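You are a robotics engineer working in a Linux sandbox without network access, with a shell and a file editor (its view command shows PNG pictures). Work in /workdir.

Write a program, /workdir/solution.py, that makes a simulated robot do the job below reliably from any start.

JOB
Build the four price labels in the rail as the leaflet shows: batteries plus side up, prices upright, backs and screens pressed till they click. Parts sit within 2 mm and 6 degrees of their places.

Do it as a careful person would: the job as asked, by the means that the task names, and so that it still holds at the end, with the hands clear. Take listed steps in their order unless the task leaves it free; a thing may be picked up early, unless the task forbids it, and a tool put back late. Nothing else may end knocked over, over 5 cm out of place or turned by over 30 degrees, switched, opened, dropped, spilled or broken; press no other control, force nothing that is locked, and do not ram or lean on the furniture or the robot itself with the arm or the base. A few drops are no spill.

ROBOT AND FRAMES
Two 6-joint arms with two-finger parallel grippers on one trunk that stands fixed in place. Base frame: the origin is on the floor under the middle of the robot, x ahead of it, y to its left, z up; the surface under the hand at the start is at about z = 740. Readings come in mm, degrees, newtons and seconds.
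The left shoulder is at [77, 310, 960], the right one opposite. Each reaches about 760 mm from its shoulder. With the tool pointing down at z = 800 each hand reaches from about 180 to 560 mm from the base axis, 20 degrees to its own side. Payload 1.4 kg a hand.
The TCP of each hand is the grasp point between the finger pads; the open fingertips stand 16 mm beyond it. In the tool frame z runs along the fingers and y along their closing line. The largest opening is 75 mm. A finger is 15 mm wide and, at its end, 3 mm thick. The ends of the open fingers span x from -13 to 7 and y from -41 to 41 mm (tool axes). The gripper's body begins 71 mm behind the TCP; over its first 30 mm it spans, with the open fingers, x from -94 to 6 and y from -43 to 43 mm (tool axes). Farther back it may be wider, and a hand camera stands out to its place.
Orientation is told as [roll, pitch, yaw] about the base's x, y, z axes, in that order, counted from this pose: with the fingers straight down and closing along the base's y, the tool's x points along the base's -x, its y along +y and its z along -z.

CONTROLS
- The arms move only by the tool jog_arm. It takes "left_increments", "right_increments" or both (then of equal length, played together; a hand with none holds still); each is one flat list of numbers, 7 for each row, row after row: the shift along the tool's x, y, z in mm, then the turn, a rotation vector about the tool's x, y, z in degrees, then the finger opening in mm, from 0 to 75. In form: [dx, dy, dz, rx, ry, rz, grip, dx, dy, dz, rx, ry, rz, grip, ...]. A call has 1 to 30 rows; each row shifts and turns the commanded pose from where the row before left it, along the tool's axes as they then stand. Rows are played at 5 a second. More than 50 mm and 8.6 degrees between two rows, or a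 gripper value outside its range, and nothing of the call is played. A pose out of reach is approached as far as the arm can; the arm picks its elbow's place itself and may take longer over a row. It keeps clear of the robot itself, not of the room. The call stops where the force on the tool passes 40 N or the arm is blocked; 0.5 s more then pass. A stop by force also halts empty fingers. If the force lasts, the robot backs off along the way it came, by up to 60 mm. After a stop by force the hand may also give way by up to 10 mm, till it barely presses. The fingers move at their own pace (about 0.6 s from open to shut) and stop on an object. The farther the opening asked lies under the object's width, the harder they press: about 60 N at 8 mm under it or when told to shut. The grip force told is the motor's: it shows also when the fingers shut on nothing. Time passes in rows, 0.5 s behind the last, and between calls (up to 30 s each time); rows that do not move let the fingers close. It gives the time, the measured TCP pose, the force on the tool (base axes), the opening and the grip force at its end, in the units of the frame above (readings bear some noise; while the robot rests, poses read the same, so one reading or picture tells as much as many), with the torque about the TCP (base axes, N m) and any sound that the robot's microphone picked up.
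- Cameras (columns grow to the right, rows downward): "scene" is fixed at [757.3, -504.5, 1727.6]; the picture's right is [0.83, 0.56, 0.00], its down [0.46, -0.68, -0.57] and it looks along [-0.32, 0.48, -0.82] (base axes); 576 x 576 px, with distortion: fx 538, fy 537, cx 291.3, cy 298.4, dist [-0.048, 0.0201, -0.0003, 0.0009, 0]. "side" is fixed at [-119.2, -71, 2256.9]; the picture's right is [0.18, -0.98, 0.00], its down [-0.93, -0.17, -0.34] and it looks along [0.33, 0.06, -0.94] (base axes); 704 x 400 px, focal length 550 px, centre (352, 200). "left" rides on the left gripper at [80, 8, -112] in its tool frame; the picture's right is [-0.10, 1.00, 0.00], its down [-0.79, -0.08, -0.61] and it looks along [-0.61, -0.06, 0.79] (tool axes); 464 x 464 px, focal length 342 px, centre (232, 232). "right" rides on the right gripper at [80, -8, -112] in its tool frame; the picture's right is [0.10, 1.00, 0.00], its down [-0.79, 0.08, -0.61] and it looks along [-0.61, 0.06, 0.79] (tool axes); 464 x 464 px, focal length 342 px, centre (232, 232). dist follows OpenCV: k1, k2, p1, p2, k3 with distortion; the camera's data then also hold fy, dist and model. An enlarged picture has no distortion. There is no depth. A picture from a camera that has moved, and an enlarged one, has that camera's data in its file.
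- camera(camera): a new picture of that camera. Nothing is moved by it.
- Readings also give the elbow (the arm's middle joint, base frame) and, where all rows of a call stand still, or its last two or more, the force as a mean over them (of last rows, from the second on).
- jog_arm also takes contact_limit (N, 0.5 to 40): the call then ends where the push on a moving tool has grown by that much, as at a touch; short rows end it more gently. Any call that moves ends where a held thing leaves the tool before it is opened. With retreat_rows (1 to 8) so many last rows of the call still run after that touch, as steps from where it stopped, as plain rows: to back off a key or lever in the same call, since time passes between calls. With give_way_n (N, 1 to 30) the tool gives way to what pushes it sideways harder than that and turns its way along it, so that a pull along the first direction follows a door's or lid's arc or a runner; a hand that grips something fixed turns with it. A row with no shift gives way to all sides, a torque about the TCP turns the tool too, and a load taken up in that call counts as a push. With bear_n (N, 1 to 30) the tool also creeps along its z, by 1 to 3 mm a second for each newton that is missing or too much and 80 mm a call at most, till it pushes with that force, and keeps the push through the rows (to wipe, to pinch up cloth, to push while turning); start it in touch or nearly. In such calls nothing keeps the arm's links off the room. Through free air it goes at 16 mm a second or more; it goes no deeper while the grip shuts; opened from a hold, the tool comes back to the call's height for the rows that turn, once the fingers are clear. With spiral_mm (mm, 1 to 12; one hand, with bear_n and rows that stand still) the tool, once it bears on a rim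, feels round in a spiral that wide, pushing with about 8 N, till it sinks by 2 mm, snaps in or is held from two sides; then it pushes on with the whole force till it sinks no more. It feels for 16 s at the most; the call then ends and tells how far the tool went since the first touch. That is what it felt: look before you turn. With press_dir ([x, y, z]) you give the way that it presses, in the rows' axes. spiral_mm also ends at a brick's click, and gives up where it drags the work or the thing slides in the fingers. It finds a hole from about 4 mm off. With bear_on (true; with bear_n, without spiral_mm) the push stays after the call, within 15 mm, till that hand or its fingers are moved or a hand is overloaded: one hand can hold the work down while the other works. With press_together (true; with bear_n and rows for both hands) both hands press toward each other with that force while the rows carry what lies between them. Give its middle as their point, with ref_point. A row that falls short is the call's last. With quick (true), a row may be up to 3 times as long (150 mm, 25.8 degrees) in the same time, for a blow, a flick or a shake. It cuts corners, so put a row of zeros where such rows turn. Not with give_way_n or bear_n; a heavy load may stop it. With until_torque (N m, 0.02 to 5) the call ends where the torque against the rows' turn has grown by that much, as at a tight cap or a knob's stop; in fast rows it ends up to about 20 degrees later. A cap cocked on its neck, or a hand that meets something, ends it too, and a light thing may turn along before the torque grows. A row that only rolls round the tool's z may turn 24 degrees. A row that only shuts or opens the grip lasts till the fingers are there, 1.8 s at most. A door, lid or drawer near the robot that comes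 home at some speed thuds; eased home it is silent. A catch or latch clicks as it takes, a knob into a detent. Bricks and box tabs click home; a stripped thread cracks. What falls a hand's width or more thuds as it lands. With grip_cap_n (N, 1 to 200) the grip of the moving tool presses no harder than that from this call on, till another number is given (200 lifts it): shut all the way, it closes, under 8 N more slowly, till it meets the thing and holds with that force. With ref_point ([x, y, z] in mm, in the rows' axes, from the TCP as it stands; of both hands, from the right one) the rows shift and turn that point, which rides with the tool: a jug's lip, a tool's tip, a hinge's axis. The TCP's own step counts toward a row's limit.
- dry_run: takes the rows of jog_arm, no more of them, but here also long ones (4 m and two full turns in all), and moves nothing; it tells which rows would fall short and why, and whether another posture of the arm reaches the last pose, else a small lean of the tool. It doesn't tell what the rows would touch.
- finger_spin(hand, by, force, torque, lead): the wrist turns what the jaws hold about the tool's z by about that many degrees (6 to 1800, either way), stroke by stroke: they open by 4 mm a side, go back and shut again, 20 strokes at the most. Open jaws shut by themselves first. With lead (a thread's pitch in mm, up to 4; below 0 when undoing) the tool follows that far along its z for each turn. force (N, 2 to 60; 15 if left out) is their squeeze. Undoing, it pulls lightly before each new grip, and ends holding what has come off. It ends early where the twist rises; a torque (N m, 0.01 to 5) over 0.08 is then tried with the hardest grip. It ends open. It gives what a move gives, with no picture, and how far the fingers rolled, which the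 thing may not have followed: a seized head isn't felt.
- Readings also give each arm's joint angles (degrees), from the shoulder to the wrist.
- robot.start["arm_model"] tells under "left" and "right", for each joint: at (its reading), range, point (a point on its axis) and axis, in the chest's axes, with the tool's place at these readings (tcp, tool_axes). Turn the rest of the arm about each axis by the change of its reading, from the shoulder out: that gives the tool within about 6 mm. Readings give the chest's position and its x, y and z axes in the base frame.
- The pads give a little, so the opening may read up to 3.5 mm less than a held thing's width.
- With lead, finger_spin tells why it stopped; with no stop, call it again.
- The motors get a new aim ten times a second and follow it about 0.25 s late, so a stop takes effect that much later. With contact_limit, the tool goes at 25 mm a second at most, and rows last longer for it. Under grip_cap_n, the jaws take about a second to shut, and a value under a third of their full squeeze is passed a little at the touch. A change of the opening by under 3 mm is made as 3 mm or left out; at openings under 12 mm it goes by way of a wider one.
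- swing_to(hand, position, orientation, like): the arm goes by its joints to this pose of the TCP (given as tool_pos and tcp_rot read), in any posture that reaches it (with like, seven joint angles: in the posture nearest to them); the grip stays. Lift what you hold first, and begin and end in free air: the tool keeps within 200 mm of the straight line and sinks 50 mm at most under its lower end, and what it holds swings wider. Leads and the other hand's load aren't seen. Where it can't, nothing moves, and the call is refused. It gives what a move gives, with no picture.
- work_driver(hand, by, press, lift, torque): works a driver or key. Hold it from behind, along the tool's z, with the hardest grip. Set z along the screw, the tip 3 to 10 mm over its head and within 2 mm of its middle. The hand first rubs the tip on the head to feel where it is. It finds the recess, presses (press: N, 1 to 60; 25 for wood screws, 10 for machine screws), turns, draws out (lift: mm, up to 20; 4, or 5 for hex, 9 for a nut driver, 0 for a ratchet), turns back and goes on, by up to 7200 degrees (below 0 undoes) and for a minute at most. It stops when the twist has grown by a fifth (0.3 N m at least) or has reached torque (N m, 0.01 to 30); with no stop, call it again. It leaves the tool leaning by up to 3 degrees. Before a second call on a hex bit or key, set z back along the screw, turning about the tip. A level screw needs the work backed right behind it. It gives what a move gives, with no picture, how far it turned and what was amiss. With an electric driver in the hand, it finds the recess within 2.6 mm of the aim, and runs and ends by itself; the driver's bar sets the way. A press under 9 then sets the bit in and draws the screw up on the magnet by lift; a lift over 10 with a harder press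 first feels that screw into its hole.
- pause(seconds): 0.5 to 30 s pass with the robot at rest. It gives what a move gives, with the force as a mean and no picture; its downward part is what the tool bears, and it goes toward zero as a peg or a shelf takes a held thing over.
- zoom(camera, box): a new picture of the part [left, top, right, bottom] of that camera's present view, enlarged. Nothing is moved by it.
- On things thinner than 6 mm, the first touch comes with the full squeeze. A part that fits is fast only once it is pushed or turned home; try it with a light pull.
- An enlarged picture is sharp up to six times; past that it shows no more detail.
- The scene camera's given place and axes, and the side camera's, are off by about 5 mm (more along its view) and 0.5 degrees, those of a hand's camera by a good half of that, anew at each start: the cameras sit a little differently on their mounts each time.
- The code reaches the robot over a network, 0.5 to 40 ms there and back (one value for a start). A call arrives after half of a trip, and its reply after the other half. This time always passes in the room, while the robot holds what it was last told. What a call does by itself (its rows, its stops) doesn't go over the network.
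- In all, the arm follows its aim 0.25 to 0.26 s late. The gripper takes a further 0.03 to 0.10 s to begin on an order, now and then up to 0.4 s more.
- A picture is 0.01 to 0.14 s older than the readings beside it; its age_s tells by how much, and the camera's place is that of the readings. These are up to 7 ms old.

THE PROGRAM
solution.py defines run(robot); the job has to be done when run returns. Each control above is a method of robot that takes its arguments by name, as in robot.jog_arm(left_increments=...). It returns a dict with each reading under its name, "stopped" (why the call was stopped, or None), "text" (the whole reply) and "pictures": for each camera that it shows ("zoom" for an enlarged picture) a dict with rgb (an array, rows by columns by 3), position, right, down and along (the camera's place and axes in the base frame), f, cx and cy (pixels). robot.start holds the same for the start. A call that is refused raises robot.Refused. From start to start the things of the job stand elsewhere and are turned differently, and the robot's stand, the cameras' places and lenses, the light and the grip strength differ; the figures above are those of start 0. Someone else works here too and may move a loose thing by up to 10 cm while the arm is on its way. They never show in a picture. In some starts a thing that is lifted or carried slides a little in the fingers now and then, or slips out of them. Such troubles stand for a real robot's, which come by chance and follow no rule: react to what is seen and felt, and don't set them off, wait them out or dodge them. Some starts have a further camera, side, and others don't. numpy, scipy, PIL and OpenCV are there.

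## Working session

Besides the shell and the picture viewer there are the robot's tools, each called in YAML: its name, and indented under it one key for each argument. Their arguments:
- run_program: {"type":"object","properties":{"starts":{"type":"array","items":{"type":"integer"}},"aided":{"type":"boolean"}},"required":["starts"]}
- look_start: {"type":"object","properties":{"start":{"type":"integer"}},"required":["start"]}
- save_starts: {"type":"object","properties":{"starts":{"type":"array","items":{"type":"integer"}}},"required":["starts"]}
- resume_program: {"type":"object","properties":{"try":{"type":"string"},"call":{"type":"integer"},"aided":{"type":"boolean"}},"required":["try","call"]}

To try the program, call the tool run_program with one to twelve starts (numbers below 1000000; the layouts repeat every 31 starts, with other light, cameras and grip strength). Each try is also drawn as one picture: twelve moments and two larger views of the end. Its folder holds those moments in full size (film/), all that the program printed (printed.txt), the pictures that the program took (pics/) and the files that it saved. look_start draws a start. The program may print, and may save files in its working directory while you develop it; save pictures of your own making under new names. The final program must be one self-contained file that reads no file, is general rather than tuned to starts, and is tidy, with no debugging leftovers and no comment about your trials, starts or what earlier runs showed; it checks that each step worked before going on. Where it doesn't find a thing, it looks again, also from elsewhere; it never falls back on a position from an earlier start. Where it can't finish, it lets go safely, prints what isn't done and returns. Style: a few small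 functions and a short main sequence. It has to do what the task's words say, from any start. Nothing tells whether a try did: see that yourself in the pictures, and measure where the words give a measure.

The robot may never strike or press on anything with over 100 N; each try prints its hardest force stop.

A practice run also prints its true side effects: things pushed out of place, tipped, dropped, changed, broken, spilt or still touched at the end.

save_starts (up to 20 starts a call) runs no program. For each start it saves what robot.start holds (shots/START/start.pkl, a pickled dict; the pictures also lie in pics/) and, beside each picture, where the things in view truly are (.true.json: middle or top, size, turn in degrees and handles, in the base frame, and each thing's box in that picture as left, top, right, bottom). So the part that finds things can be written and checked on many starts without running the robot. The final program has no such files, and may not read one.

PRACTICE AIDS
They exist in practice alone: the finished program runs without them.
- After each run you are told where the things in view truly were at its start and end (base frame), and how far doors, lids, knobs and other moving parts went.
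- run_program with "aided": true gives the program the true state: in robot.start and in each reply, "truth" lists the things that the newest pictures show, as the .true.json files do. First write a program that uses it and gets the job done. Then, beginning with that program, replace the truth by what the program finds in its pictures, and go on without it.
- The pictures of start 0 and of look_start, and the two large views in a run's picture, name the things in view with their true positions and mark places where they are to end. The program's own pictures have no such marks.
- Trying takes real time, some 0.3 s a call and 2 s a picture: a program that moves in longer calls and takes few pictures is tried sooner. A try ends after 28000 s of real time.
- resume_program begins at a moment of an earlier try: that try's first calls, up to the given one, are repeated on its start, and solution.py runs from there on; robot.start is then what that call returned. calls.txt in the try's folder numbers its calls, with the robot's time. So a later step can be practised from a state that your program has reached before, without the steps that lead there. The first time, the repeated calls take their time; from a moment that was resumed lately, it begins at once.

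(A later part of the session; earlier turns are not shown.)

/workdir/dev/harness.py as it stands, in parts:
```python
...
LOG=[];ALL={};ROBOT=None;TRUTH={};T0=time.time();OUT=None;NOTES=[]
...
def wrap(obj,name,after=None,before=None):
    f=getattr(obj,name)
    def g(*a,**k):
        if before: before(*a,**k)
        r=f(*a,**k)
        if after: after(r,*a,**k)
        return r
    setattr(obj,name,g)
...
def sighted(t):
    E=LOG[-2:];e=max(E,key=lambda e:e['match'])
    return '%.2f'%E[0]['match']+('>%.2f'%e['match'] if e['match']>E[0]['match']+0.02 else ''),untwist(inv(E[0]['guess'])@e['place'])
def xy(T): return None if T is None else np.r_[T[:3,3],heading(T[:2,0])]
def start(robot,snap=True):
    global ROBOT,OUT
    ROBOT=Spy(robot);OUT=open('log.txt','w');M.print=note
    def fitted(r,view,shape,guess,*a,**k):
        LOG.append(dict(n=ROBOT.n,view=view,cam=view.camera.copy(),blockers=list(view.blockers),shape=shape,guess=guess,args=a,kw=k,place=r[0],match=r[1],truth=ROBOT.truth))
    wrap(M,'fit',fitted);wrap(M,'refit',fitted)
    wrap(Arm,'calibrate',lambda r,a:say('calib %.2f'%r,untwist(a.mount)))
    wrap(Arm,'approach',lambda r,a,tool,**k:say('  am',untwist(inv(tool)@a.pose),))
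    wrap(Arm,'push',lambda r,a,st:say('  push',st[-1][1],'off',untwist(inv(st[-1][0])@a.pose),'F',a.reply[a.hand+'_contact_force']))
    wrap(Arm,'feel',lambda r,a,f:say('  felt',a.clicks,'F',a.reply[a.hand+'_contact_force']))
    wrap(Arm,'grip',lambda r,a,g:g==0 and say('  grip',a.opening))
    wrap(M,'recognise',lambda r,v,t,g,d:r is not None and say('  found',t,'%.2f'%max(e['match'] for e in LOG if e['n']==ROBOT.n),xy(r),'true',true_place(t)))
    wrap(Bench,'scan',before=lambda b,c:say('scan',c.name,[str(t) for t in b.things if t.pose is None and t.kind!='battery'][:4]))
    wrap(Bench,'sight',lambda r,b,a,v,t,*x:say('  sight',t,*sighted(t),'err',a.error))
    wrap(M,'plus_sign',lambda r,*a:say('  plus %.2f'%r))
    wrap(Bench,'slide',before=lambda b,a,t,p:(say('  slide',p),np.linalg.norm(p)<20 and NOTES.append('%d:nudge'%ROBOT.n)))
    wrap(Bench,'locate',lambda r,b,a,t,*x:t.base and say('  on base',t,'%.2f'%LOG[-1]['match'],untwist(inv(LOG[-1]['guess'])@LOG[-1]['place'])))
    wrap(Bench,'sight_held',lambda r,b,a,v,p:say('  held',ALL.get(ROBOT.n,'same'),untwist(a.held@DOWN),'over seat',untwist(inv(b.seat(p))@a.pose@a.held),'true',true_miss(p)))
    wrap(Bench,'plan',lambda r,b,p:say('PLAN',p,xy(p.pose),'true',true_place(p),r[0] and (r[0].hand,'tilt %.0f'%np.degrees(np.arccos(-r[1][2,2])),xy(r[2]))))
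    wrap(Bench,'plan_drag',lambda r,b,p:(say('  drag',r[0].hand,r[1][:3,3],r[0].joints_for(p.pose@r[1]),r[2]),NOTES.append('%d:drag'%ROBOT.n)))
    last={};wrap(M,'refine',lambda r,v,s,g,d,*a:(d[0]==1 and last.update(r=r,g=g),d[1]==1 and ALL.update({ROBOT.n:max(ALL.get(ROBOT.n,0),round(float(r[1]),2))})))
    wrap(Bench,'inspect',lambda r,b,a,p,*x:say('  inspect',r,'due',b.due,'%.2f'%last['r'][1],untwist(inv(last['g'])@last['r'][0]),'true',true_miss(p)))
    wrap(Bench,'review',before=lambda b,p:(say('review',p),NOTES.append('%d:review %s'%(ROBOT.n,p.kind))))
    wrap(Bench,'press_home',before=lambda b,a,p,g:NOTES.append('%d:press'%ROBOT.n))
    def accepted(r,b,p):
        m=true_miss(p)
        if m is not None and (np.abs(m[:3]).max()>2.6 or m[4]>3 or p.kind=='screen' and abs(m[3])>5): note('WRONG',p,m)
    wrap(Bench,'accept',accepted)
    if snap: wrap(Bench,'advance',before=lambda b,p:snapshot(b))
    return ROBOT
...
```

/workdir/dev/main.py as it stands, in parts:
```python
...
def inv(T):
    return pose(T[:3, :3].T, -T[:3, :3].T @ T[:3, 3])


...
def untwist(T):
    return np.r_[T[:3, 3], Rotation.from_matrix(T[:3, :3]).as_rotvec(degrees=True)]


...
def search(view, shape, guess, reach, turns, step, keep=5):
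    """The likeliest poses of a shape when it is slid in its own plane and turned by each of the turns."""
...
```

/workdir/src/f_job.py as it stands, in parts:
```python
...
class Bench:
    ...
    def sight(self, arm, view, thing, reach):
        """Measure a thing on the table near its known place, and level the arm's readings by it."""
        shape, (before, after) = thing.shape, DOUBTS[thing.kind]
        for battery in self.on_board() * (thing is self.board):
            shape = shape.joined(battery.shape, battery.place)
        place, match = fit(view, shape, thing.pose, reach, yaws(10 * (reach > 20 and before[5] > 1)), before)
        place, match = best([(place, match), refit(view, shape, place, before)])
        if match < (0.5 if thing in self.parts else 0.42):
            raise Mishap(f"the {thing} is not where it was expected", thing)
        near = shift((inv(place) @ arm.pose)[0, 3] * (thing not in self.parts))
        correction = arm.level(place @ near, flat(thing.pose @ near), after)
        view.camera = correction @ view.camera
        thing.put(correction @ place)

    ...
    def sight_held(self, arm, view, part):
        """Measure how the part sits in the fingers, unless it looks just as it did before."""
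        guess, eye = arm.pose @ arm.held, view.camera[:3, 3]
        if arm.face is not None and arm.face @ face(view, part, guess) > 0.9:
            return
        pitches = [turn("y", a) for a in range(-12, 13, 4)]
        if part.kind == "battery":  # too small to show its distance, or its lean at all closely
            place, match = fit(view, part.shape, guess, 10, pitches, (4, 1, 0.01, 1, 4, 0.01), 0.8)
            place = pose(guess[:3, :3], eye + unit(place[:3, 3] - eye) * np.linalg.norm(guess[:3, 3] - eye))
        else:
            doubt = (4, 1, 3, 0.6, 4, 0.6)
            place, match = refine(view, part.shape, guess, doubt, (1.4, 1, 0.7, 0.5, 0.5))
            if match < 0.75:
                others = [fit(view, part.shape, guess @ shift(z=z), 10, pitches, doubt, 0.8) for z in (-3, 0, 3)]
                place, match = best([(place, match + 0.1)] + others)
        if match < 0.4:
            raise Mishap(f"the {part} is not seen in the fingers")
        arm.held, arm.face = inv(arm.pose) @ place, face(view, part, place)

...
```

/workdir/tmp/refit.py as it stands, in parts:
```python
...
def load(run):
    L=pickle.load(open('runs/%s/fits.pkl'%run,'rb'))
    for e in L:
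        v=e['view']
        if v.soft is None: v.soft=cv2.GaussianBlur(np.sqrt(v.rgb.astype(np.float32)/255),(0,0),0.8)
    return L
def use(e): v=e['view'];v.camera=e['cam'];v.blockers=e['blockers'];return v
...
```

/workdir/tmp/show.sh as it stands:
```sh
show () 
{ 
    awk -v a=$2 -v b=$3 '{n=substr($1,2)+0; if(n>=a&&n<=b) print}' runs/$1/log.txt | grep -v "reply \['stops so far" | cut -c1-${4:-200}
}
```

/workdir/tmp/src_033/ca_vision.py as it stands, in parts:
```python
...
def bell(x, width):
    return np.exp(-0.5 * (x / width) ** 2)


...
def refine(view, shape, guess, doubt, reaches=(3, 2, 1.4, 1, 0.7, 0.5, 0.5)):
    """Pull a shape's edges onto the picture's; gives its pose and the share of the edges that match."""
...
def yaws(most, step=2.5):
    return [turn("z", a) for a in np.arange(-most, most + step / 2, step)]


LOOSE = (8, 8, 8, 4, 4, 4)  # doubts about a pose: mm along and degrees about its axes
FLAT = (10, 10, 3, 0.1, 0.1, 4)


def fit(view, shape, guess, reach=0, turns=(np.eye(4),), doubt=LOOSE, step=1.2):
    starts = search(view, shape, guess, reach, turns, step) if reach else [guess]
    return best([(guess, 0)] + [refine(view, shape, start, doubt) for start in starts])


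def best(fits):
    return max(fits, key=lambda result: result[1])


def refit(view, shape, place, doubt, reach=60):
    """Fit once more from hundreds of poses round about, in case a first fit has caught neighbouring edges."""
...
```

run_program:
  starts: [125,128,131,133,134,135]
  aided: true

```text
start 125: the program ran to its end; ended at 596 s after 308 calls; force stops 0; side effects: none; picture: runs/035_start125/film.png
truly, at the start (base frame, mm): label rail middle [421.0, -58.0, 751.0], turned -90.0 degrees; coin battery middle [536.0, 72.0, 759.0], turned -90.0 degrees; coin battery middle [536.0, 12.0, 759.0], turned -90.0 degrees; coin battery middle [537.0, -48.0, 759.0], turned -90.0 degrees; coin battery middle [537.0, -108.0, 759.0], turned -90.0 degrees; green label back middle [273.0, 7.0, 751.0], turned 120.0 degrees; green label screen middle [306.0, -146.0, 746.0], turned -110.0 degrees; white label back middle [484.0, 226.0, 751.0], turned -167.0 degrees; white label screen middle [442.0, -455.0, 746.0], turned -65.0 degrees; red label back middle [582.0, 329.0, 751.0], turned -141.0 degrees; red label screen middle [453.0, -325.0, 746.0], turned -79.0 degrees; yellow label back middle [364.0, 208.0, 751.0], turned 18.0 degrees; yellow label screen middle [635.0, -363.0, 746.0], turned 9.0 degrees; battery board middle [537.0, -18.0, 748.0], turned -90.0 degrees; leaflet middle [696.0, -60.0, 873.0], turned -82.0 degrees
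truly, at the end (base frame, mm): label rail middle [421.0, -58.0, 751.0], turned -90.0 degrees; coin battery middle [421.0, 92.0, 774.0], turned -45.0 degrees; coin battery middle [422.0, -12.0, 774.0], turned -152.0 degrees; coin battery middle [421.0, -110.0, 774.0], turned -27.0 degrees; coin battery middle [421.0, -201.0, 774.0], turned -136.0 degrees; green label back middle [421.0, 92.0, 767.0], turned 90.0 degrees; green label screen middle [421.0, 92.0, 777.0], turned -91.0 degrees; white label back middle [421.0, -12.0, 767.0], turned 90.0 degrees; white label screen middle [421.0, -12.0, 777.0], turned -90.0 degrees; red label back middle [421.0, -110.0, 767.0], turned 90.0 degrees; red label screen middle [421.0, -110.0, 777.0], turned -90.0 degrees; yellow label back middle [421.0, -202.0, 767.0], turned 90.0 degrees; yellow label screen middle [421.0, -202.0, 777.0], turned -90.0 degrees
196:review battery; 218:review screen; 222:press | 84 pictures, 554 s

start 128: the program ran to its end; ended at 693 s after 354 calls; force stops 0; side effects: none; picture: runs/035_start128/film.png
truly, at the start (base frame, mm): label rail middle [307.0, -14.0, 751.0], turned 107.0 degrees; coin battery middle [550.0, 102.0, 759.0], turned -88.0 degrees; coin battery middle [552.0, 42.0, 759.0], turned -88.0 degrees; coin battery middle [553.0, -18.0, 759.0], turned -88.0 degrees; coin battery middle [555.0, -78.0, 759.0], turned -88.0 degrees; green label back middle [456.0, 242.0, 751.0], turned 65.0 degrees; green label screen middle [632.0, -294.0, 746.0], turned -130.0 degrees; white label back middle [487.0, 462.0, 751.0], turned 95.0 degrees; white label screen middle [476.0, -274.0, 746.0], turned -69.0 degrees; red label back middle [433.0,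 351.0, 751.0], turned -44.0 degrees; red label screen middle [473.0, -478.0, 746.0], turned -144.0 degrees; yellow label back middle [552.0, 295.0, 751.0], turned -22.0 degrees; yellow label screen middle [386.0, -333.0, 746.0], turned 95.0 degrees; battery board middle [552.0, 12.0, 748.0], turned -88.0 degrees
truly, at the end (base frame, mm): label rail middle [307.0, -14.0, 751.0], turned 107.0 degrees; coin battery middle [267.0, 124.0, 774.0], turned -135.0 degrees; coin battery middle [293.0, 36.0, 774.0], turned -119.0 degrees; coin battery middle [320.0, -58.0, 774.0], turned -1.0 degrees; green label back middle [350.0, -158.0, 767.0], turned -74.0 degrees; green label screen middle [350.0, -158.0, 777.0], turned 106.0 degrees; white label back middle [321.0, -58.0, 767.0], turned -74.0 degrees; white label screen middle [321.0, -58.0, 777.0], turned 106.0 degrees; red label back middle [293.0, 36.0, 767.0], turned -74.0 degrees; red label screen middle [293.0, 36.0, 777.0], turned 106.0 degrees; yellow label back middle [266.0, 124.0, 767.0], turned -74.0 degrees; yellow label screen middle [266.0, 124.0, 777.0], turned 106.0 degrees
292:yellow screen can't be lined up with its seat.; 317:yellow screen can't be lined up with its seat.; 344:review screen; 348:press | 94 pictures, 613 s

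start 131: the program ran to its end; ended at 628 s after 322 calls; force stops 0; side effects: none; picture: runs/035_start131/film.png
truly, at the start (base frame, mm): label rail middle [420.0, 54.0, 751.0], turned -89.0 degrees; coin battery middle [522.0, 154.0, 759.0], turned -78.0 degrees; coin battery middle [534.0, 96.0, 759.0], turned -78.0 degrees; coin battery middle [546.0, 37.0, 759.0], turned -78.0 degrees; coin battery middle [558.0, -22.0, 759.0], turned -78.0 degrees; green label back middle [495.0, 527.0, 751.0], turned 133.0 degrees; green label screen middle [297.0, -401.0, 746.0], turned -130.0 degrees; white label back middle [309.0, 216.0, 751.0], turned 124.0 degrees; white label screen middle [667.0, -194.0, 746.0], turned -160.0 degrees; red label back middle [210.0, 449.0, 751.0], turned 61.0 degrees; red label screen middle [372.0, -220.0, 746.0], turned 84.0 degrees; yellow label back middle [292.0, 96.0, 751.0], turned 30.0 degrees; yellow label screen middle [264.0, -97.0, 746.0], turned 5.0 degrees; battery board middle [540.0, 66.0, 748.0], turned -78.0 degrees
truly, at the end (base frame, mm): label rail middle [420.0, 54.0, 751.0], turned -89.0 degrees; coin battery middle [417.0, 203.0, 774.0], turned -61.0 degrees; coin battery middle [419.0, 99.0, 774.0], turned 103.0 degrees; coin battery middle [420.0, 2.0, 774.0], turned -102.0 degrees; coin battery middle [422.0, -90.0, 774.0], turned 12.0 degrees; green label back middle [418.0, 204.0, 767.0], turned -89.0 degrees; green label screen middle [418.0, 204.0, 777.0], turned -89.0 degrees; white label back middle [419.0, 100.0, 767.0], turned 90.0 degrees; white label screen middle [419.0, 100.0, 777.0], turned -90.0 degrees; red label back middle [421.0, 2.0, 767.0], turned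 91.0 degrees; red label screen middle [421.0, 2.0, 777.0], turned -89.0 degrees; yellow label back middle [422.0, -90.0, 767.0], turned 90.0 degrees; yellow label screen middle [422.0, -90.0, 777.0], turned -90.0 degrees; end cap middle [393.0, -657.0, 754.0], turned 0.0 degrees; battery board middle [538.0, 66.0, 748.0], turned -77.0 degrees
54:review back; 57:press; 168:review battery; 258:review screen; 262:press; 311:review screen; 314:press | 87 pictures, 579 s

start 133: the program ran to its end; ended at 606 s after 317 calls; force stops 0; side effects: none; picture: runs/035_start133/film.png
truly, at the start (base frame, mm): label rail middle [411.0, 17.0, 751.0], turned -84.0 degrees; coin battery middle [514.0, 51.0, 759.0], turned -76.0 degrees; coin battery middle [529.0, -7.0, 759.0], turned -76.0 degrees; coin battery middle [543.0, -66.0, 759.0], turned -76.0 degrees; coin battery middle [557.0, -124.0, 759.0], turned -76.0 degrees; green label back middle [438.0, 344.0, 751.0], turned 117.0 degrees; green label screen middle [588.0, -315.0, 746.0], turned -41.0 degrees; white label back middle [557.0, 198.0, 751.0], turned -65.0 degrees; white label screen middle [328.0, -245.0, 746.0], turned 11.0 degrees; red label back middle [671.0, 320.0, 751.0], turned 142.0 degrees; red label screen middle [500.0, -274.0, 746.0], turned 166.0 degrees; yellow label back middle [265.0, 275.0, 751.0], turned -56.0 degrees; yellow label screen middle [396.0, -328.0, 746.0], turned -90.0 degrees; battery board middle [536.0, -36.0, 748.0], turned -76.0 degrees; leaflet middle [739.0, 31.0, 873.0], turned -91.0 degrees
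truly, at the end (base frame, mm): label rail middle [411.0, 17.0, 751.0], turned -84.0 degrees; coin battery middle [394.0, 167.0, 774.0], turned 126.0 degrees; coin battery middle [406.0, 63.0, 774.0], turned -129.0 degrees; coin battery middle [416.0, -35.0, 774.0], turned -9.0 degrees; coin battery middle [426.0, -126.0, 774.0], turned -120.0 degrees; green label back middle [394.0, 167.0, 767.0], turned 95.0 degrees; green label screen middle [394.0, 167.0, 777.0], turned -84.0 degrees; white label back middle [406.0, 63.0, 767.0], turned -84.0 degrees; white label screen middle [406.0, 63.0, 777.0], turned -85.0 degrees; red label back middle [416.0, -34.0, 767.0], turned 96.0 degrees; red label screen middle [416.0, -34.0, 777.0], turned -84.0 degrees; yellow label back middle [426.0, -126.0, 767.0], turned 96.0 degrees; yellow label screen middle [426.0, -126.0, 777.0], turned -84.0 degrees; end cap middle [443.0, -657.0, 754.0], turned 0.0 degrees
89:review back; 93:press; 258:white screen is not where it was expected. | 87 pictures, 567 s

start 134: the program ran to its end; ended at 619 s after 332 calls; force stops 0; side effects: none; picture: runs/035_start134/film.png
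truly, at the start (base frame, mm): label rail middle [345.0, -68.0, 751.0], turned -68.0 degrees; coin battery middle [504.0, 7.0, 759.0], turned -90.0 degrees; coin battery middle [504.0, -53.0, 759.0], turned -90.0 degrees; coin battery middle [504.0, -113.0, 759.0], turned -90.0 degrees; coin battery middle [504.0, -173.0, 759.0], turned -90.0 degrees; green label back middle [612.0, 310.0, 751.0], turned -97.0 degrees; green label screen middle [280.0, -518.0, 746.0], turned -66.0 degrees; white label back middle [464.0, 217.0, 751.0], turned -14.0 degrees; white label screen middle [422.0, -359.0, 746.0], turned -103.0 degrees; red label back middle [396.0, 327.0, 751.0], turned -5.0 degrees; red label screen middle [330.0, -323.0, 746.0], turned 122.0 degrees; yellow label back middle [354.0, 185.0, 751.0], turned 5.0 degrees; yellow label screen middle [553.0, -344.0, 746.0], turned 101.0 degrees; battery board middle [504.0, -83.0, 748.0], turned -90.0 degrees; leaflet middle [647.0, -14.0, 873.0], turned -90.0 degrees
truly, at the end (base frame, mm): label rail middle [345.0, -68.0, 751.0], turned -68.0 degrees; coin battery middle [289.0, 72.0, 774.0], turned -113.0 degrees; coin battery middle [328.0, -25.0, 774.0], turned -114.0 degrees; coin battery middle [364.0, -117.0, 774.0], turned -83.0 degrees; coin battery middle [399.0, -202.0, 774.0], turned -77.0 degrees; green label back middle [289.0, 71.0, 767.0], turned 112.0 degrees; green label screen middle [289.0, 71.0, 777.0], turned -69.0 degrees; white label back middle [328.0, -25.0, 767.0], turned -69.0 degrees; white label screen middle [328.0, -25.0, 777.0], turned -69.0 degrees; red label back middle [364.0, -116.0, 767.0], turned -68.0 degrees; red label screen middle [364.0, -116.0, 777.0],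 turned -69.0 degrees; yellow label back middle [398.0, -202.0, 767.0], turned -69.0 degrees; yellow label screen middle [398.0, -202.0, 777.0], turned -69.0 degrees; battery board middle [503.0, -83.0, 748.0], turned -91.0 degrees
41:drag; 72:review back; 75:press; 125:yellow back is not where it was expected. | 104 pictures, 576 s

start 135: the program ran to its end; ended at 623 s after 304 calls; force stops 0; side effects: none; picture: runs/035_start135/film.png
truly, at the start (base frame, mm): label rail middle [429.0, 171.0, 751.0], turned -87.0 degrees; coin battery middle [534.0, 186.0, 759.0], turned -93.0 degrees; coin battery middle [531.0, 127.0, 759.0], turned -93.0 degrees; coin battery middle [528.0, 67.0, 759.0], turned -93.0 degrees; coin battery middle [526.0, 7.0, 759.0], turned -93.0 degrees; green label back middle [286.0, 432.0, 751.0], turned -169.0 degrees; green label screen middle [282.0, 151.0, 746.0], turned 42.0 degrees; white label back middle [310.0, 306.0, 751.0], turned 109.0 degrees; white label screen middle [469.0, -120.0, 746.0], turned 59.0 degrees; red label back middle [603.0, 356.0, 751.0], turned -60.0 degrees; red label screen middle [411.0, -274.0, 746.0], turned 160.0 degrees; yellow label back middle [397.0, 515.0, 751.0], turned -116.0 degrees; yellow label screen middle [517.0, -361.0, 746.0], turned -6.0 degrees; battery board middle [530.0, 97.0, 748.0], turned -93.0 degrees; leaflet middle [681.0, 80.0, 873.0], turned -92.0 degrees
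truly, at the end (base frame, mm): label rail middle [429.0, 171.0, 751.0], turned -87.0 degrees; coin battery middle [422.0, 321.0, 774.0], turned 96.0 degrees; coin battery middle [427.0, 217.0, 774.0], turned 96.0 degrees; coin battery middle [431.0, 119.0, 774.0], turned -162.0 degrees; coin battery middle [436.0, 28.0, 774.0], turned -27.0 degrees; green label back middle [422.0, 321.0, 767.0], turned 92.0 degrees; green label screen middle [422.0, 321.0, 777.0], turned -88.0 degrees; white label back middle [427.0, 217.0, 767.0], turned 92.0 degrees; white label screen middle [427.0, 217.0, 777.0], turned -88.0 degrees; red label back middle [431.0, 119.0, 767.0], turned -88.0 degrees; red label screen middle [431.0, 119.0, 777.0], turned -88.0 degrees; yellow label back middle [436.0, 27.0, 767.0], turned 92.0 degrees; yellow label screen middle [436.0, 27.0, 777.0], turned -88.0 degrees; end cap middle [393.0, -607.0, 754.0], turned 0.0 degrees; battery board middle [528.0, 97.0, 748.0], turned -92.0 degrees
202:review screen; 205:press | 84 pictures, 576 s
```

```bash
cd /workdir && source tmp/show.sh; show 035_start128 268 354 200 | cut -c1-175
```

```text
[268 525] push 0 off [ 0. 0.5 -0. -0. -0. 0.5] F [-3.9, -3.9, 4.4]
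[271 528] PLAN yellow label's screen [ 375.9 -327.2 740. 95.2] true [([386.0, -333.0, 746.0], 95.0, 0)] ('right', 'tilt 20', None)
[273 534] am [-3.8 0.4 -0.7 0.2 0.3 0.1]
[274 536] am [-1.1 -0.2 0.1 -0. 0.2 0.3]
[275 536] sight yellow label's screen 0.95 [-3.3 -0.8 -1.1 0.2 0.1 -0.1] err [ 0.4 0.3 0.1 -1.1 1.3 -1.9 -11. 6.9 2.9]
[276 539] am [-0.9 0.8 0.6 0.1 0. -0. ]
[277 540] grip 43.0
[278 540] held 0.94 [ 6.7 0. 21.1 -0.2 20.1 -0. ] over seat [-473. 16.8 -30.9 -0.3 0.2 -11.4] true [-472.5 16.8 -31. -12. 0. ]
[280 547] am [ 5.1 -6. 1.1 -0.5 0.8 -0.2]
[281 550] am [ 0.2 -1.9 -0.9 0. 0.1 0.1]
[282 550] held same [ 6.7 0. 21.1 -0.2 20.1 -0. ] over seat [-0.4 -1.7 21.7 -0. 0.1 -0.1] true [-1.6 -2.8 20. 0. 1. ]
[282 550] sight rail 0.65 [ 1.8 -0.3 0.8 -0. 0.2 -0.1] err [ 0.4 0.3 0.1 -1.2 1.4 -1.9 -10.9 6.4 2.8]
[283 553] am [ 0.1 -1.5 -0.2 -0.1 0. 0.1]
[284 553] held same [ 6.7 0. 21.1 -0.2 20.1 -0. ] over seat [-0.2 -1.4 10.2 0.1 0. -0.1] true [ 0.3 -3.3 9. -1. 1. ]
[284 553] sight rail 0.67 [10.1 -0.4 0.2 -0.1 0. 0.2] err [ 0.3 0.2 0.2 -1.1 1.4 -1.9 -10.2 5.8 2.7]
[285 556] am [ 0.8 -0.1 0.8 -0.1 0.2 0.1]
[286 556] held same [ 6.7 0. 21.1 -0.2 20.1 -0. ] over seat [-0.5 -0. 9. 0.1 0.2 -0.1] true [10.1 -2.1 7. 0. 1. ]
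[286 556] sight rail 0.54>0.75 [17.4 0.2 -0.7 1.1 -0.5 -0. ] err [ 0.3 0.2 0.3 -1.2 1.5 -2.1 -9.8 5.7 2.7]
[287 560] am [-0.7 -0.7 -0.1 0.1 -0.2 -0. ]
[288 560] held same [ 6.7 0. 21.1 -0.2 20.1 -0. ] over seat [ 0.7 -0.8 10.3 -0.2 -0.2 -0. ] true [28.5 -3.6 9. 0. 1. ]
[288 560] sight rail 0.48 [-3.7 0.4 -0.2 -0.8 -0.2 -0.2] err [ 0.3 0.3 0.2 -1.2 1.6 -2.1 -10.5 6.8 3.1]
[289 563] am [-0.1 0.4 -0.2 0. 0. -0.3]
[290 563] held same [ 6.7 0. 21.1 -0.2 20.1 -0. ] over seat [ 0. 0.3 10.3 -0.1 0. 0.3] true [23.7 -2.1 10. 0. 1. ]
[290 563] sight rail 0.46>0.50 [-13.4 -0.2 1.8 -0.4 0.8 0.1] err [ 0.3 0.4 0.1 -1.3 1.5 -2.1 -11.4 7.3 3. ]
[291 566] am [ 0.8 1.3 -0.6 -0. 0. -0.1]
[292 568] am [-0.8 -0.5 0. 0.1 0. 0.2]
[292 568] !! Mishap: the yellow label's screen can't be lined up with its seat.
[295 579] push 3 off [ 0.1 1.9 -0.9 -0.3 -0.1 -0.2] F [-0.3, -0.5, 5.8]
[298 582] PLAN yellow label's screen [450. -80. 740. 30.] true [([456.0, -82.0, 746.0], 30.0, 0)] ('right', 'tilt 20', None)
[300 587] am [-1.2 2.7 -1.2 -0.2 -0.2 -0.1]
[301 587] sight yellow label's screen 0.94 [ 0.3 1.9 -0.8 -0. -0.4 0.2] err [ 0.3 0.4 0. -1.1 1.5 -2.1 -11.1 7. 3. ]
[302 590] am [ 0.4 1.5 -0.7 -0.1 0. -0.3]
[303 591] grip 43.0
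[304 591] held 0.94 [ 6.3 -0. 22.6 0.1 20.1 -0. ] over seat [-263.6 -122.1 -33.6 -0.1 -0.7 -76.2] true [-251.6 -122.9 -31. -77. 0. ]
[306 599] am [ 1.7 -2.1 0.7 0. 0.2 0.3]
[307 599] held same [ 6.3 -0. 22.6 0.1 20.1 -0. ] over seat [-1.5 -2. 19.7 0.1 0.2 -0.3] true [ 9.8 -3.1 18. -1. 1. ]
[307 599] sight rail 0.69 [-10.8 -0.1 -1.4 -0. -0.6 -0. ] err [ 0.3 0.5 -0.1 -1.1 1.5 -2. -11.9 7.9 3.1]
[308 602] am [ 1.5 0.1 -0.1 0. 0.1 -0.1]
[309 602] held same [ 6.3 -0. 22.6 0.1 20.1 -0. ] over seat [-1.4 0.1 9.6 -0.1 0.1 0.1] true [-1.3 -1.8 9. 0. 0. ]
[309 602] sight rail 0.67>0.70 [ 9.9 0.1 0.9 0.3 0.5 -0. ] err [ 0.3 0.3 0.1 -1.1 1.5 -2. -10.6 6.3 2.8]
[310 605] am [ 0.5 -1.6 0.4 -0.1 -0. 0.1]
[311 608] am [ 0.3 0.7 0.4 0.1 0.1 -0.1]
[312 608] held same [ 6.3 -0. 22.6 0.1 20.1 -0. ] over seat [-0.1 0.6 9.5 -0.1 0.1 0. ] true [10.4 -1.2 9. 0. 1. ]
[312 608] sight rail 0.48>0.70 [-10. -0. -1.1 -0.1 -0.5 0. ] err [ 0.3 0.4 -0.1 -1.1 1.5 -2. -11.6 7.8 2.8]
[313 611] am [-0.6 0.7 -0.2 0. -0. -0.2]
[314 611] held same [ 6.3 -0. 22.6 0.1 20.1 -0. ] over seat [ 0.5 0.7 10.4 -0.1 -0. 0.2] true [ 0.9 -1.4 10. 0. 0. ]
[314 611] sight rail 0.68 [ 9.8 -0. 2.1 0.3 1.1 -0.1] err [ 0.3 0.3 0.1 -1.2 1.4 -2. -10.6 5.8 2.5]
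[315 614] am [-0.5 -0.7 0.2 0.1 -0.1 -0.1]
[316 614] held same [ 6.3 -0. 22.6 0.1 20.1 -0. ] over seat [ 0.6 -0.7 9.9 -0.1 -0.1 0.1] true [12. -2.7 8. 0. 1. ]
[316 614] sight rail 0.52>0.69 [-10. -0. -2. -0.3 -1. 0. ] err [ 0.3 0.4 -0. -1.2 1.5 -2. -11.7 7.7 2.6]
[317 617] am [ 0.4 -0.7 -0.9 0. 0. 0.2]
[317 617] !! Mishap: the yellow label's screen can't be lined up with its seat.
[320 628] push 3 off [-0.4 2.3 -0.4 -0.4 -0.2 -0.3] F [2.1, 1.4, 7.6]
[323 631] PLAN yellow label's screen [ 450. -120. 740. 30.] true [([457.0, -122.0, 746.0], 30.0, 0)] ('right', 'tilt 30', None)
[325 636] am [-0.9 3.5 -1.2 -0.1 -0.3 -0.1]
[326 638] am [ 0.1 0.7 -0.4 -0.3 -0.1 -0.2]
[327 638] sight yellow label's screen 0.93 [ 1.1 2.2 -0.8 -0.1 -0.5 0.3] err [ 0.3 0.5 0. -1.2 1.5 -2. -11.3 6.9 3.4]
[328 641] am [ 0. 0.2 -0.3 -0.1 0.1 0.1]
[329 643] grip 43.0
[330 643] held 0.91 [ 9.2 -0. 21.3 0.2 30.3 -0.2] over seat [-293.3 -111.2 -30.4 -0.5 -0.1 -76.2] true [-289.9 -111.2 -31. -77. 0. ]
[332 650] am [ 3.3 -1.7 0.3 0. 0.2 0.3]
[333 653] am [ 1.4 -0.8 0.2 -0. 0.2 -0.1]
[334 653] held same [ 9.2 -0. 21.3 0.2 30.3 -0.2] over seat [-1.1 -0.8 20.1 -0. 0.2 0.1] true [-0.3 -2.1 19. 0. 1. ]
[334 653] sight rail 0.68 [-0.9 0.2 0.7 0.1 0.2 -0.1] err [ 0.3 0.4 -0. -1.1 1.5 -2. -11.3 7.1 2.9]
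[335 656] am [ 0. 0.1 0.2 -0.1 0.2 -0. ]
[336 656] held same [ 9.2 -0. 21.3 0.2 30.3 -0.2] over seat [0. 0.1 9.8 0.1 0.2 0.1] true [ 0.9 -1.4 9. 0. 1. ]
[336 656] sight rail 0.72 [-0.5 -0.1 0.7 0. 0.3 0.1] err [ 0.3 0.4 -0. -1.1 1.4 -2. -11.4 7.1 2.5]
[337 659] push 3 off [-2.2 -0.4 -2.8 0.2 -0.6 0.3] F [-0.7, -1.4, 8.3]
[338 660] push 10 off [-0.8 -0.2 -2.3 0.2 -0.3 0.3] F [-0.5, -0.2, 14.1]
[339 661] push 16 off [ 0.6 -0. -1.7 0.2 -0.1 0.3] F [-0.9, -0.9, 20.9]
[340 662] push 22 off [ 5. 2.6 0.3 -0.3 0.6 0.6] F [-2.5, -2.3, 25.8]
[341 663] push 0 off [-2.6 -0.4 -3. 0.1 -0.8 0.3] F [-0.8, -1.7, 7.1]
[344 667] review yellow label's screen
[347 680] am [-1.8 -0.6 1.3 0.3 -0.4 -0.1]
[348 680] sight rail 0.67 [-1.7 2.6 -0.4 0. -0.2 -0.7] err [ 0.1 0.1 -0. -4.6 0.9 -1.9 -25. 8. 2. ]
[348 680] inspect True due 1 0.75 [-0.1 0.4 0.7 -0. 0.1 -0.3] true [-0. -1.1 2. -1. 0. ]
[349 683] am [-0.4 0.2 0.4 -0.1 -0.2 -0.1]
[350 685] reply ['heard: snap']
[350 685] push 10 off [-1.7 -0.6 -1.1 -0.3 -0.5 0.3] F [-0.3, 1.9, 14.0]
[351 686] push 0 off [-0.4 0.6 -1.4 -0.6 -0.1 0.4] F [-0.5, 0.9, 6.5]
```

```bash
cd /workdir && python tmp/ov.py 035_start128 3 520 282 284 286 309 312 336
```

```text
(no output)
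```

View /workdir/tmp/m.png

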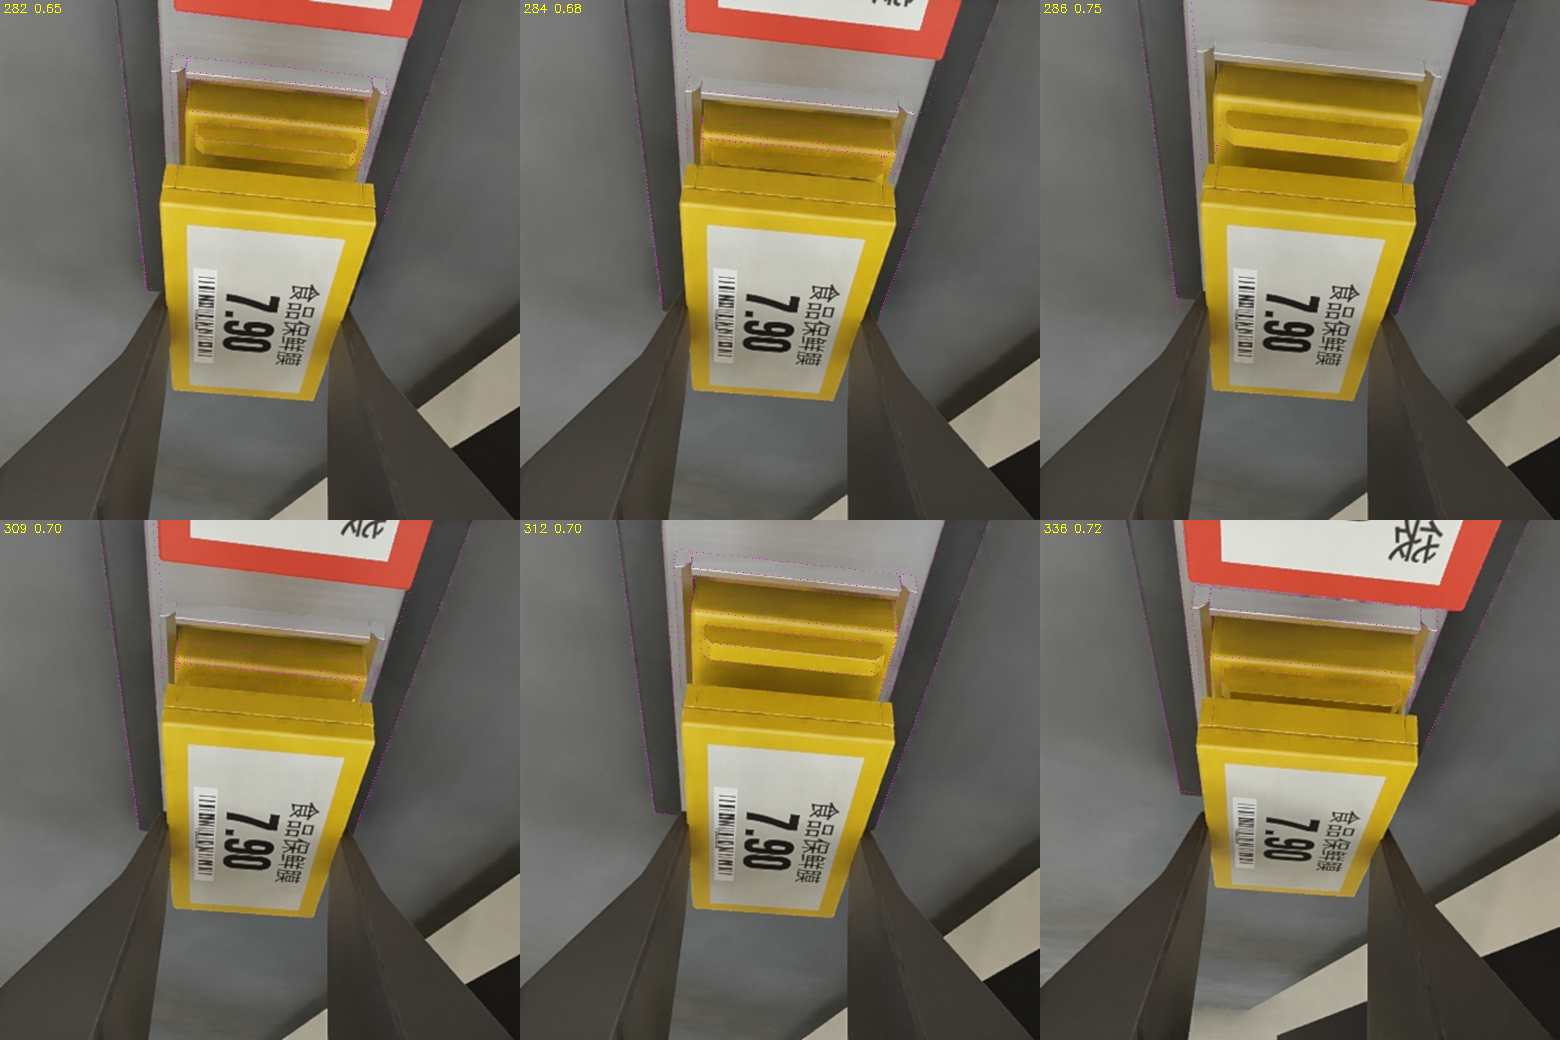

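```bash
cd /workdir && cat > tmp/jumps.py <<'EOF'
"""rail sightings while aligning: innovation, and the error that is left after them (by the truth)"""
import sys,re,glob,numpy as np
num=lambda s:np.array([float(x) for x in s.split()])
rows=[]
for f in sorted(glob.glob('runs/03[2-9]_*/log.txt')+glob.glob('runs/0[4-9]*/log.txt')):
    held=None;k=0;kind=None
    for l in open(f):
        m=re.search(r"PLAN \w+ label's (\w+)",l)
        if m: kind=m[1];k=0
        m=re.search(r"\[(\d+) \d+\] held .* over seat \[(.*?)\] true \[(.*?)\]",l)
        if m: held=(m[1],num(m[2]),num(m[3]))
        m=re.search(r"\[(\d+) \d+\] sight rail (\S+) \[(.*?)\]",l)
        if m and held and held[0]==m[1]:
            d=num(m[3]);left=held[1][0]-d[0]-held[2][0];rows.append((f.split('/')[1],m[1],kind,k,m[2],d,left));k+=1
for first in (1,0):
    for kind in ('back','battery','screen'):
        R=[r for r in rows if (r[3]==0)==first and r[2]==kind];D=np.abs([r[5] for r in R]);E=np.abs([r[6] for r in R])
        print('first' if first else 'later',kind,len(R),'innov 90%',np.percentile(D,90,axis=0).round(1),'max',D.max(0).round(1),'left 90%% %.1f'%np.percentile(E,90),'>4:',[(r[0][4:],r[1],round(float(r[6]))) for r in R if abs(r[6])>4])
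EOF
python tmp/jumps.py
```

```text
first back 56 innov 90% [4.2 3.4 3.8 0.8 0.9 0.4] max [6.9 5.5 5.6 1.7 1.3 0.7] left 90% 1.3 >4: []
first battery 56 innov 90% [2.5 2.2 3.6 0.7 0.6 0.4] max [4.7 2.8 5.4 1.1 0.9 0.8] left 90% 2.3 >4: []
first screen 46 innov 90% [2.5 2.  4.3 0.8 0.6 0.4] max [16.2  3.2  6.6  1.7  1.9  0.6] left 90% 1.1 >4: []
later back 63 innov 90% [0.6 0.6 0.8 0.3 0.2 0.1] max [0.7 0.9 1.8 1.  0.6 0.2] left 90% 0.9 >4: []
later battery 60 innov 90% [0.7 0.4 0.6 0.3 0.2 0.1] max [1.6 0.9 0.9 1.2 0.3 0.2] left 90% 1.7 >4: [('start96', '201', 5), ('start96', '203', 4)]
later screen 59 innov 90% [9.8 0.6 1.1 0.4 0.5 0.1] max [17.4  1.   2.7  1.1  1.4  0.2] left 90% 3.2 >4: [('start128', '284', -11), ('start128', '286', -28), ('start128', '288', -24), ('start128', '290', -10), ('start128', '309', -10), ('start128', '314', -10)]
```

```bash
cd /workdir && python - <<'EOF'
def sub(f,a,b):
    s=open(f).read();assert s.count(a)==1,(f,a,s.count(a));open(f,'w').write(s.replace(a,b))
f='src/ca_vision.py'
s=open(f).read().rstrip('\n')+'''


def follow(view, shape, guess, reach, doubt):
    """The best fit within about this reach of a guess; one that lies farther along has to be clearly better."""
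    found = fit(view, shape, guess, reach, yaws(10 * (reach > 20 and doubt[5] > 1)), doubt)
    fits = refine(view, shape, guess, doubt, CLOSE), found, refit(view, shape, found[0], doubt)
    return max(fits, key=lambda result: result[1] + 0.15 * bell((inv(guess) @ result[0])[0, 3], reach))


'''
open(f,'w').write(s)
sub(f,'''FLAT = (10, 10, 3, 0.1, 0.1, 4)
''','''FLAT = (10, 10, 3, 0.1, 0.1, 4)
CLOSE = (1.4, 1, 0.7, 0.5, 0.5)  # how far to look for edges, round by round, when a pose is nearly known
''')
f='src/f_job.py'
sub(f,'''        place, match = fit(view, shape, thing.pose, reach, yaws(10 * (reach > 20 and before[5] > 1)), before)
        place, match = best([(place, match), refit(view, shape, place, before)])
''','''        place, match = follow(view, shape, thing.pose, reach, before)
''')
sub(f,'''doubt, (1.4, 1, 0.7, 0.5, 0.5))''','''doubt, CLOSE)''')
f='dev/harness.py'
sub(f,'''    E=LOG[-2:];e=max(E,key=lambda e:e['match'])
    return '%.2f'%E[0]['match']+('>%.2f'%e['match'] if e['match']>E[0]['match']+0.02 else ''),untwist(inv(E[0]['guess'])@e['place'])''','''    E=LOG[-3:];e=E[-1];top=max(x['match'] for x in E)
    return '%.2f'%e['match']+('<%.2f'%top if top>e['match']+0.02 else ''),untwist(inv(e['guess'])@e['place'])''')
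sub(f,'''wrap(M,'refit',fitted)''','''wrap(M,'refit',fitted);wrap(M,'follow',fitted)''')
EOF
./build.sh; cat > tmp/fol.py <<'EOF'
import sys;sys.path[:0]=['dev','tmp']
from refit import *
for run,ns in (('035_start128',(282,284,286,307,309,312,314,316,334,336,348)),('033_start118',(310,312,319))):
    L=load(run)
    for n in ns:
        e=[e for e in L if e['n']==n and len(e['shape'].points)>3000][0];v=use(e)
        P,m=follow(v,e['shape'],e['guess'],e['args'][0],e['args'][2]);print(n,e['args'][0],'%.2f'%m,untwist(inv(e['guess'])@P))
EOF
python tmp/fol.py
```

```text
282 30 0.65 [ 1.8 -0.3  0.8 -0.   0.2 -0.1]
284 4 0.67 [-0.2 -0.4  0.1 -0.1  0.   0.1]
286 4 0.75 [17.4  0.2 -0.7  1.1 -0.5 -0. ]
307 30 0.70 [-10.8  -0.1  -1.4  -0.   -0.6  -0. ]
309 4 0.67 [-0.6  0.2  0.9  0.3  0.5 -0.1]
312 4 0.70 [-10.   -0.   -1.1  -0.1  -0.5   0. ]
314 4 0.68 [-0.2  0.2  0.7  0.2  0.3 -0.1]
316 4 0.55 [ 0.8 -0.  -0.5 -0.  -0.4  0.1]
334 30 0.68 [-0.9  0.2  0.7  0.1  0.2 -0.1]
336 4 0.72 [-0.5 -0.1  0.7  0.   0.3  0.1]
348 14 0.67 [-1.7  2.6 -0.4  0.  -0.2 -0.7]
310 30 0.61 [-0.3  3.2 -0.1  0.4 -0.1  0.1]
312 4 0.63 [ 0.6 -0.6 -0.1 -0.2  0.3  0.1]
319 14 0.68 [16.4 -0.3  3.4 -0.1 -0.4  0.1]
```

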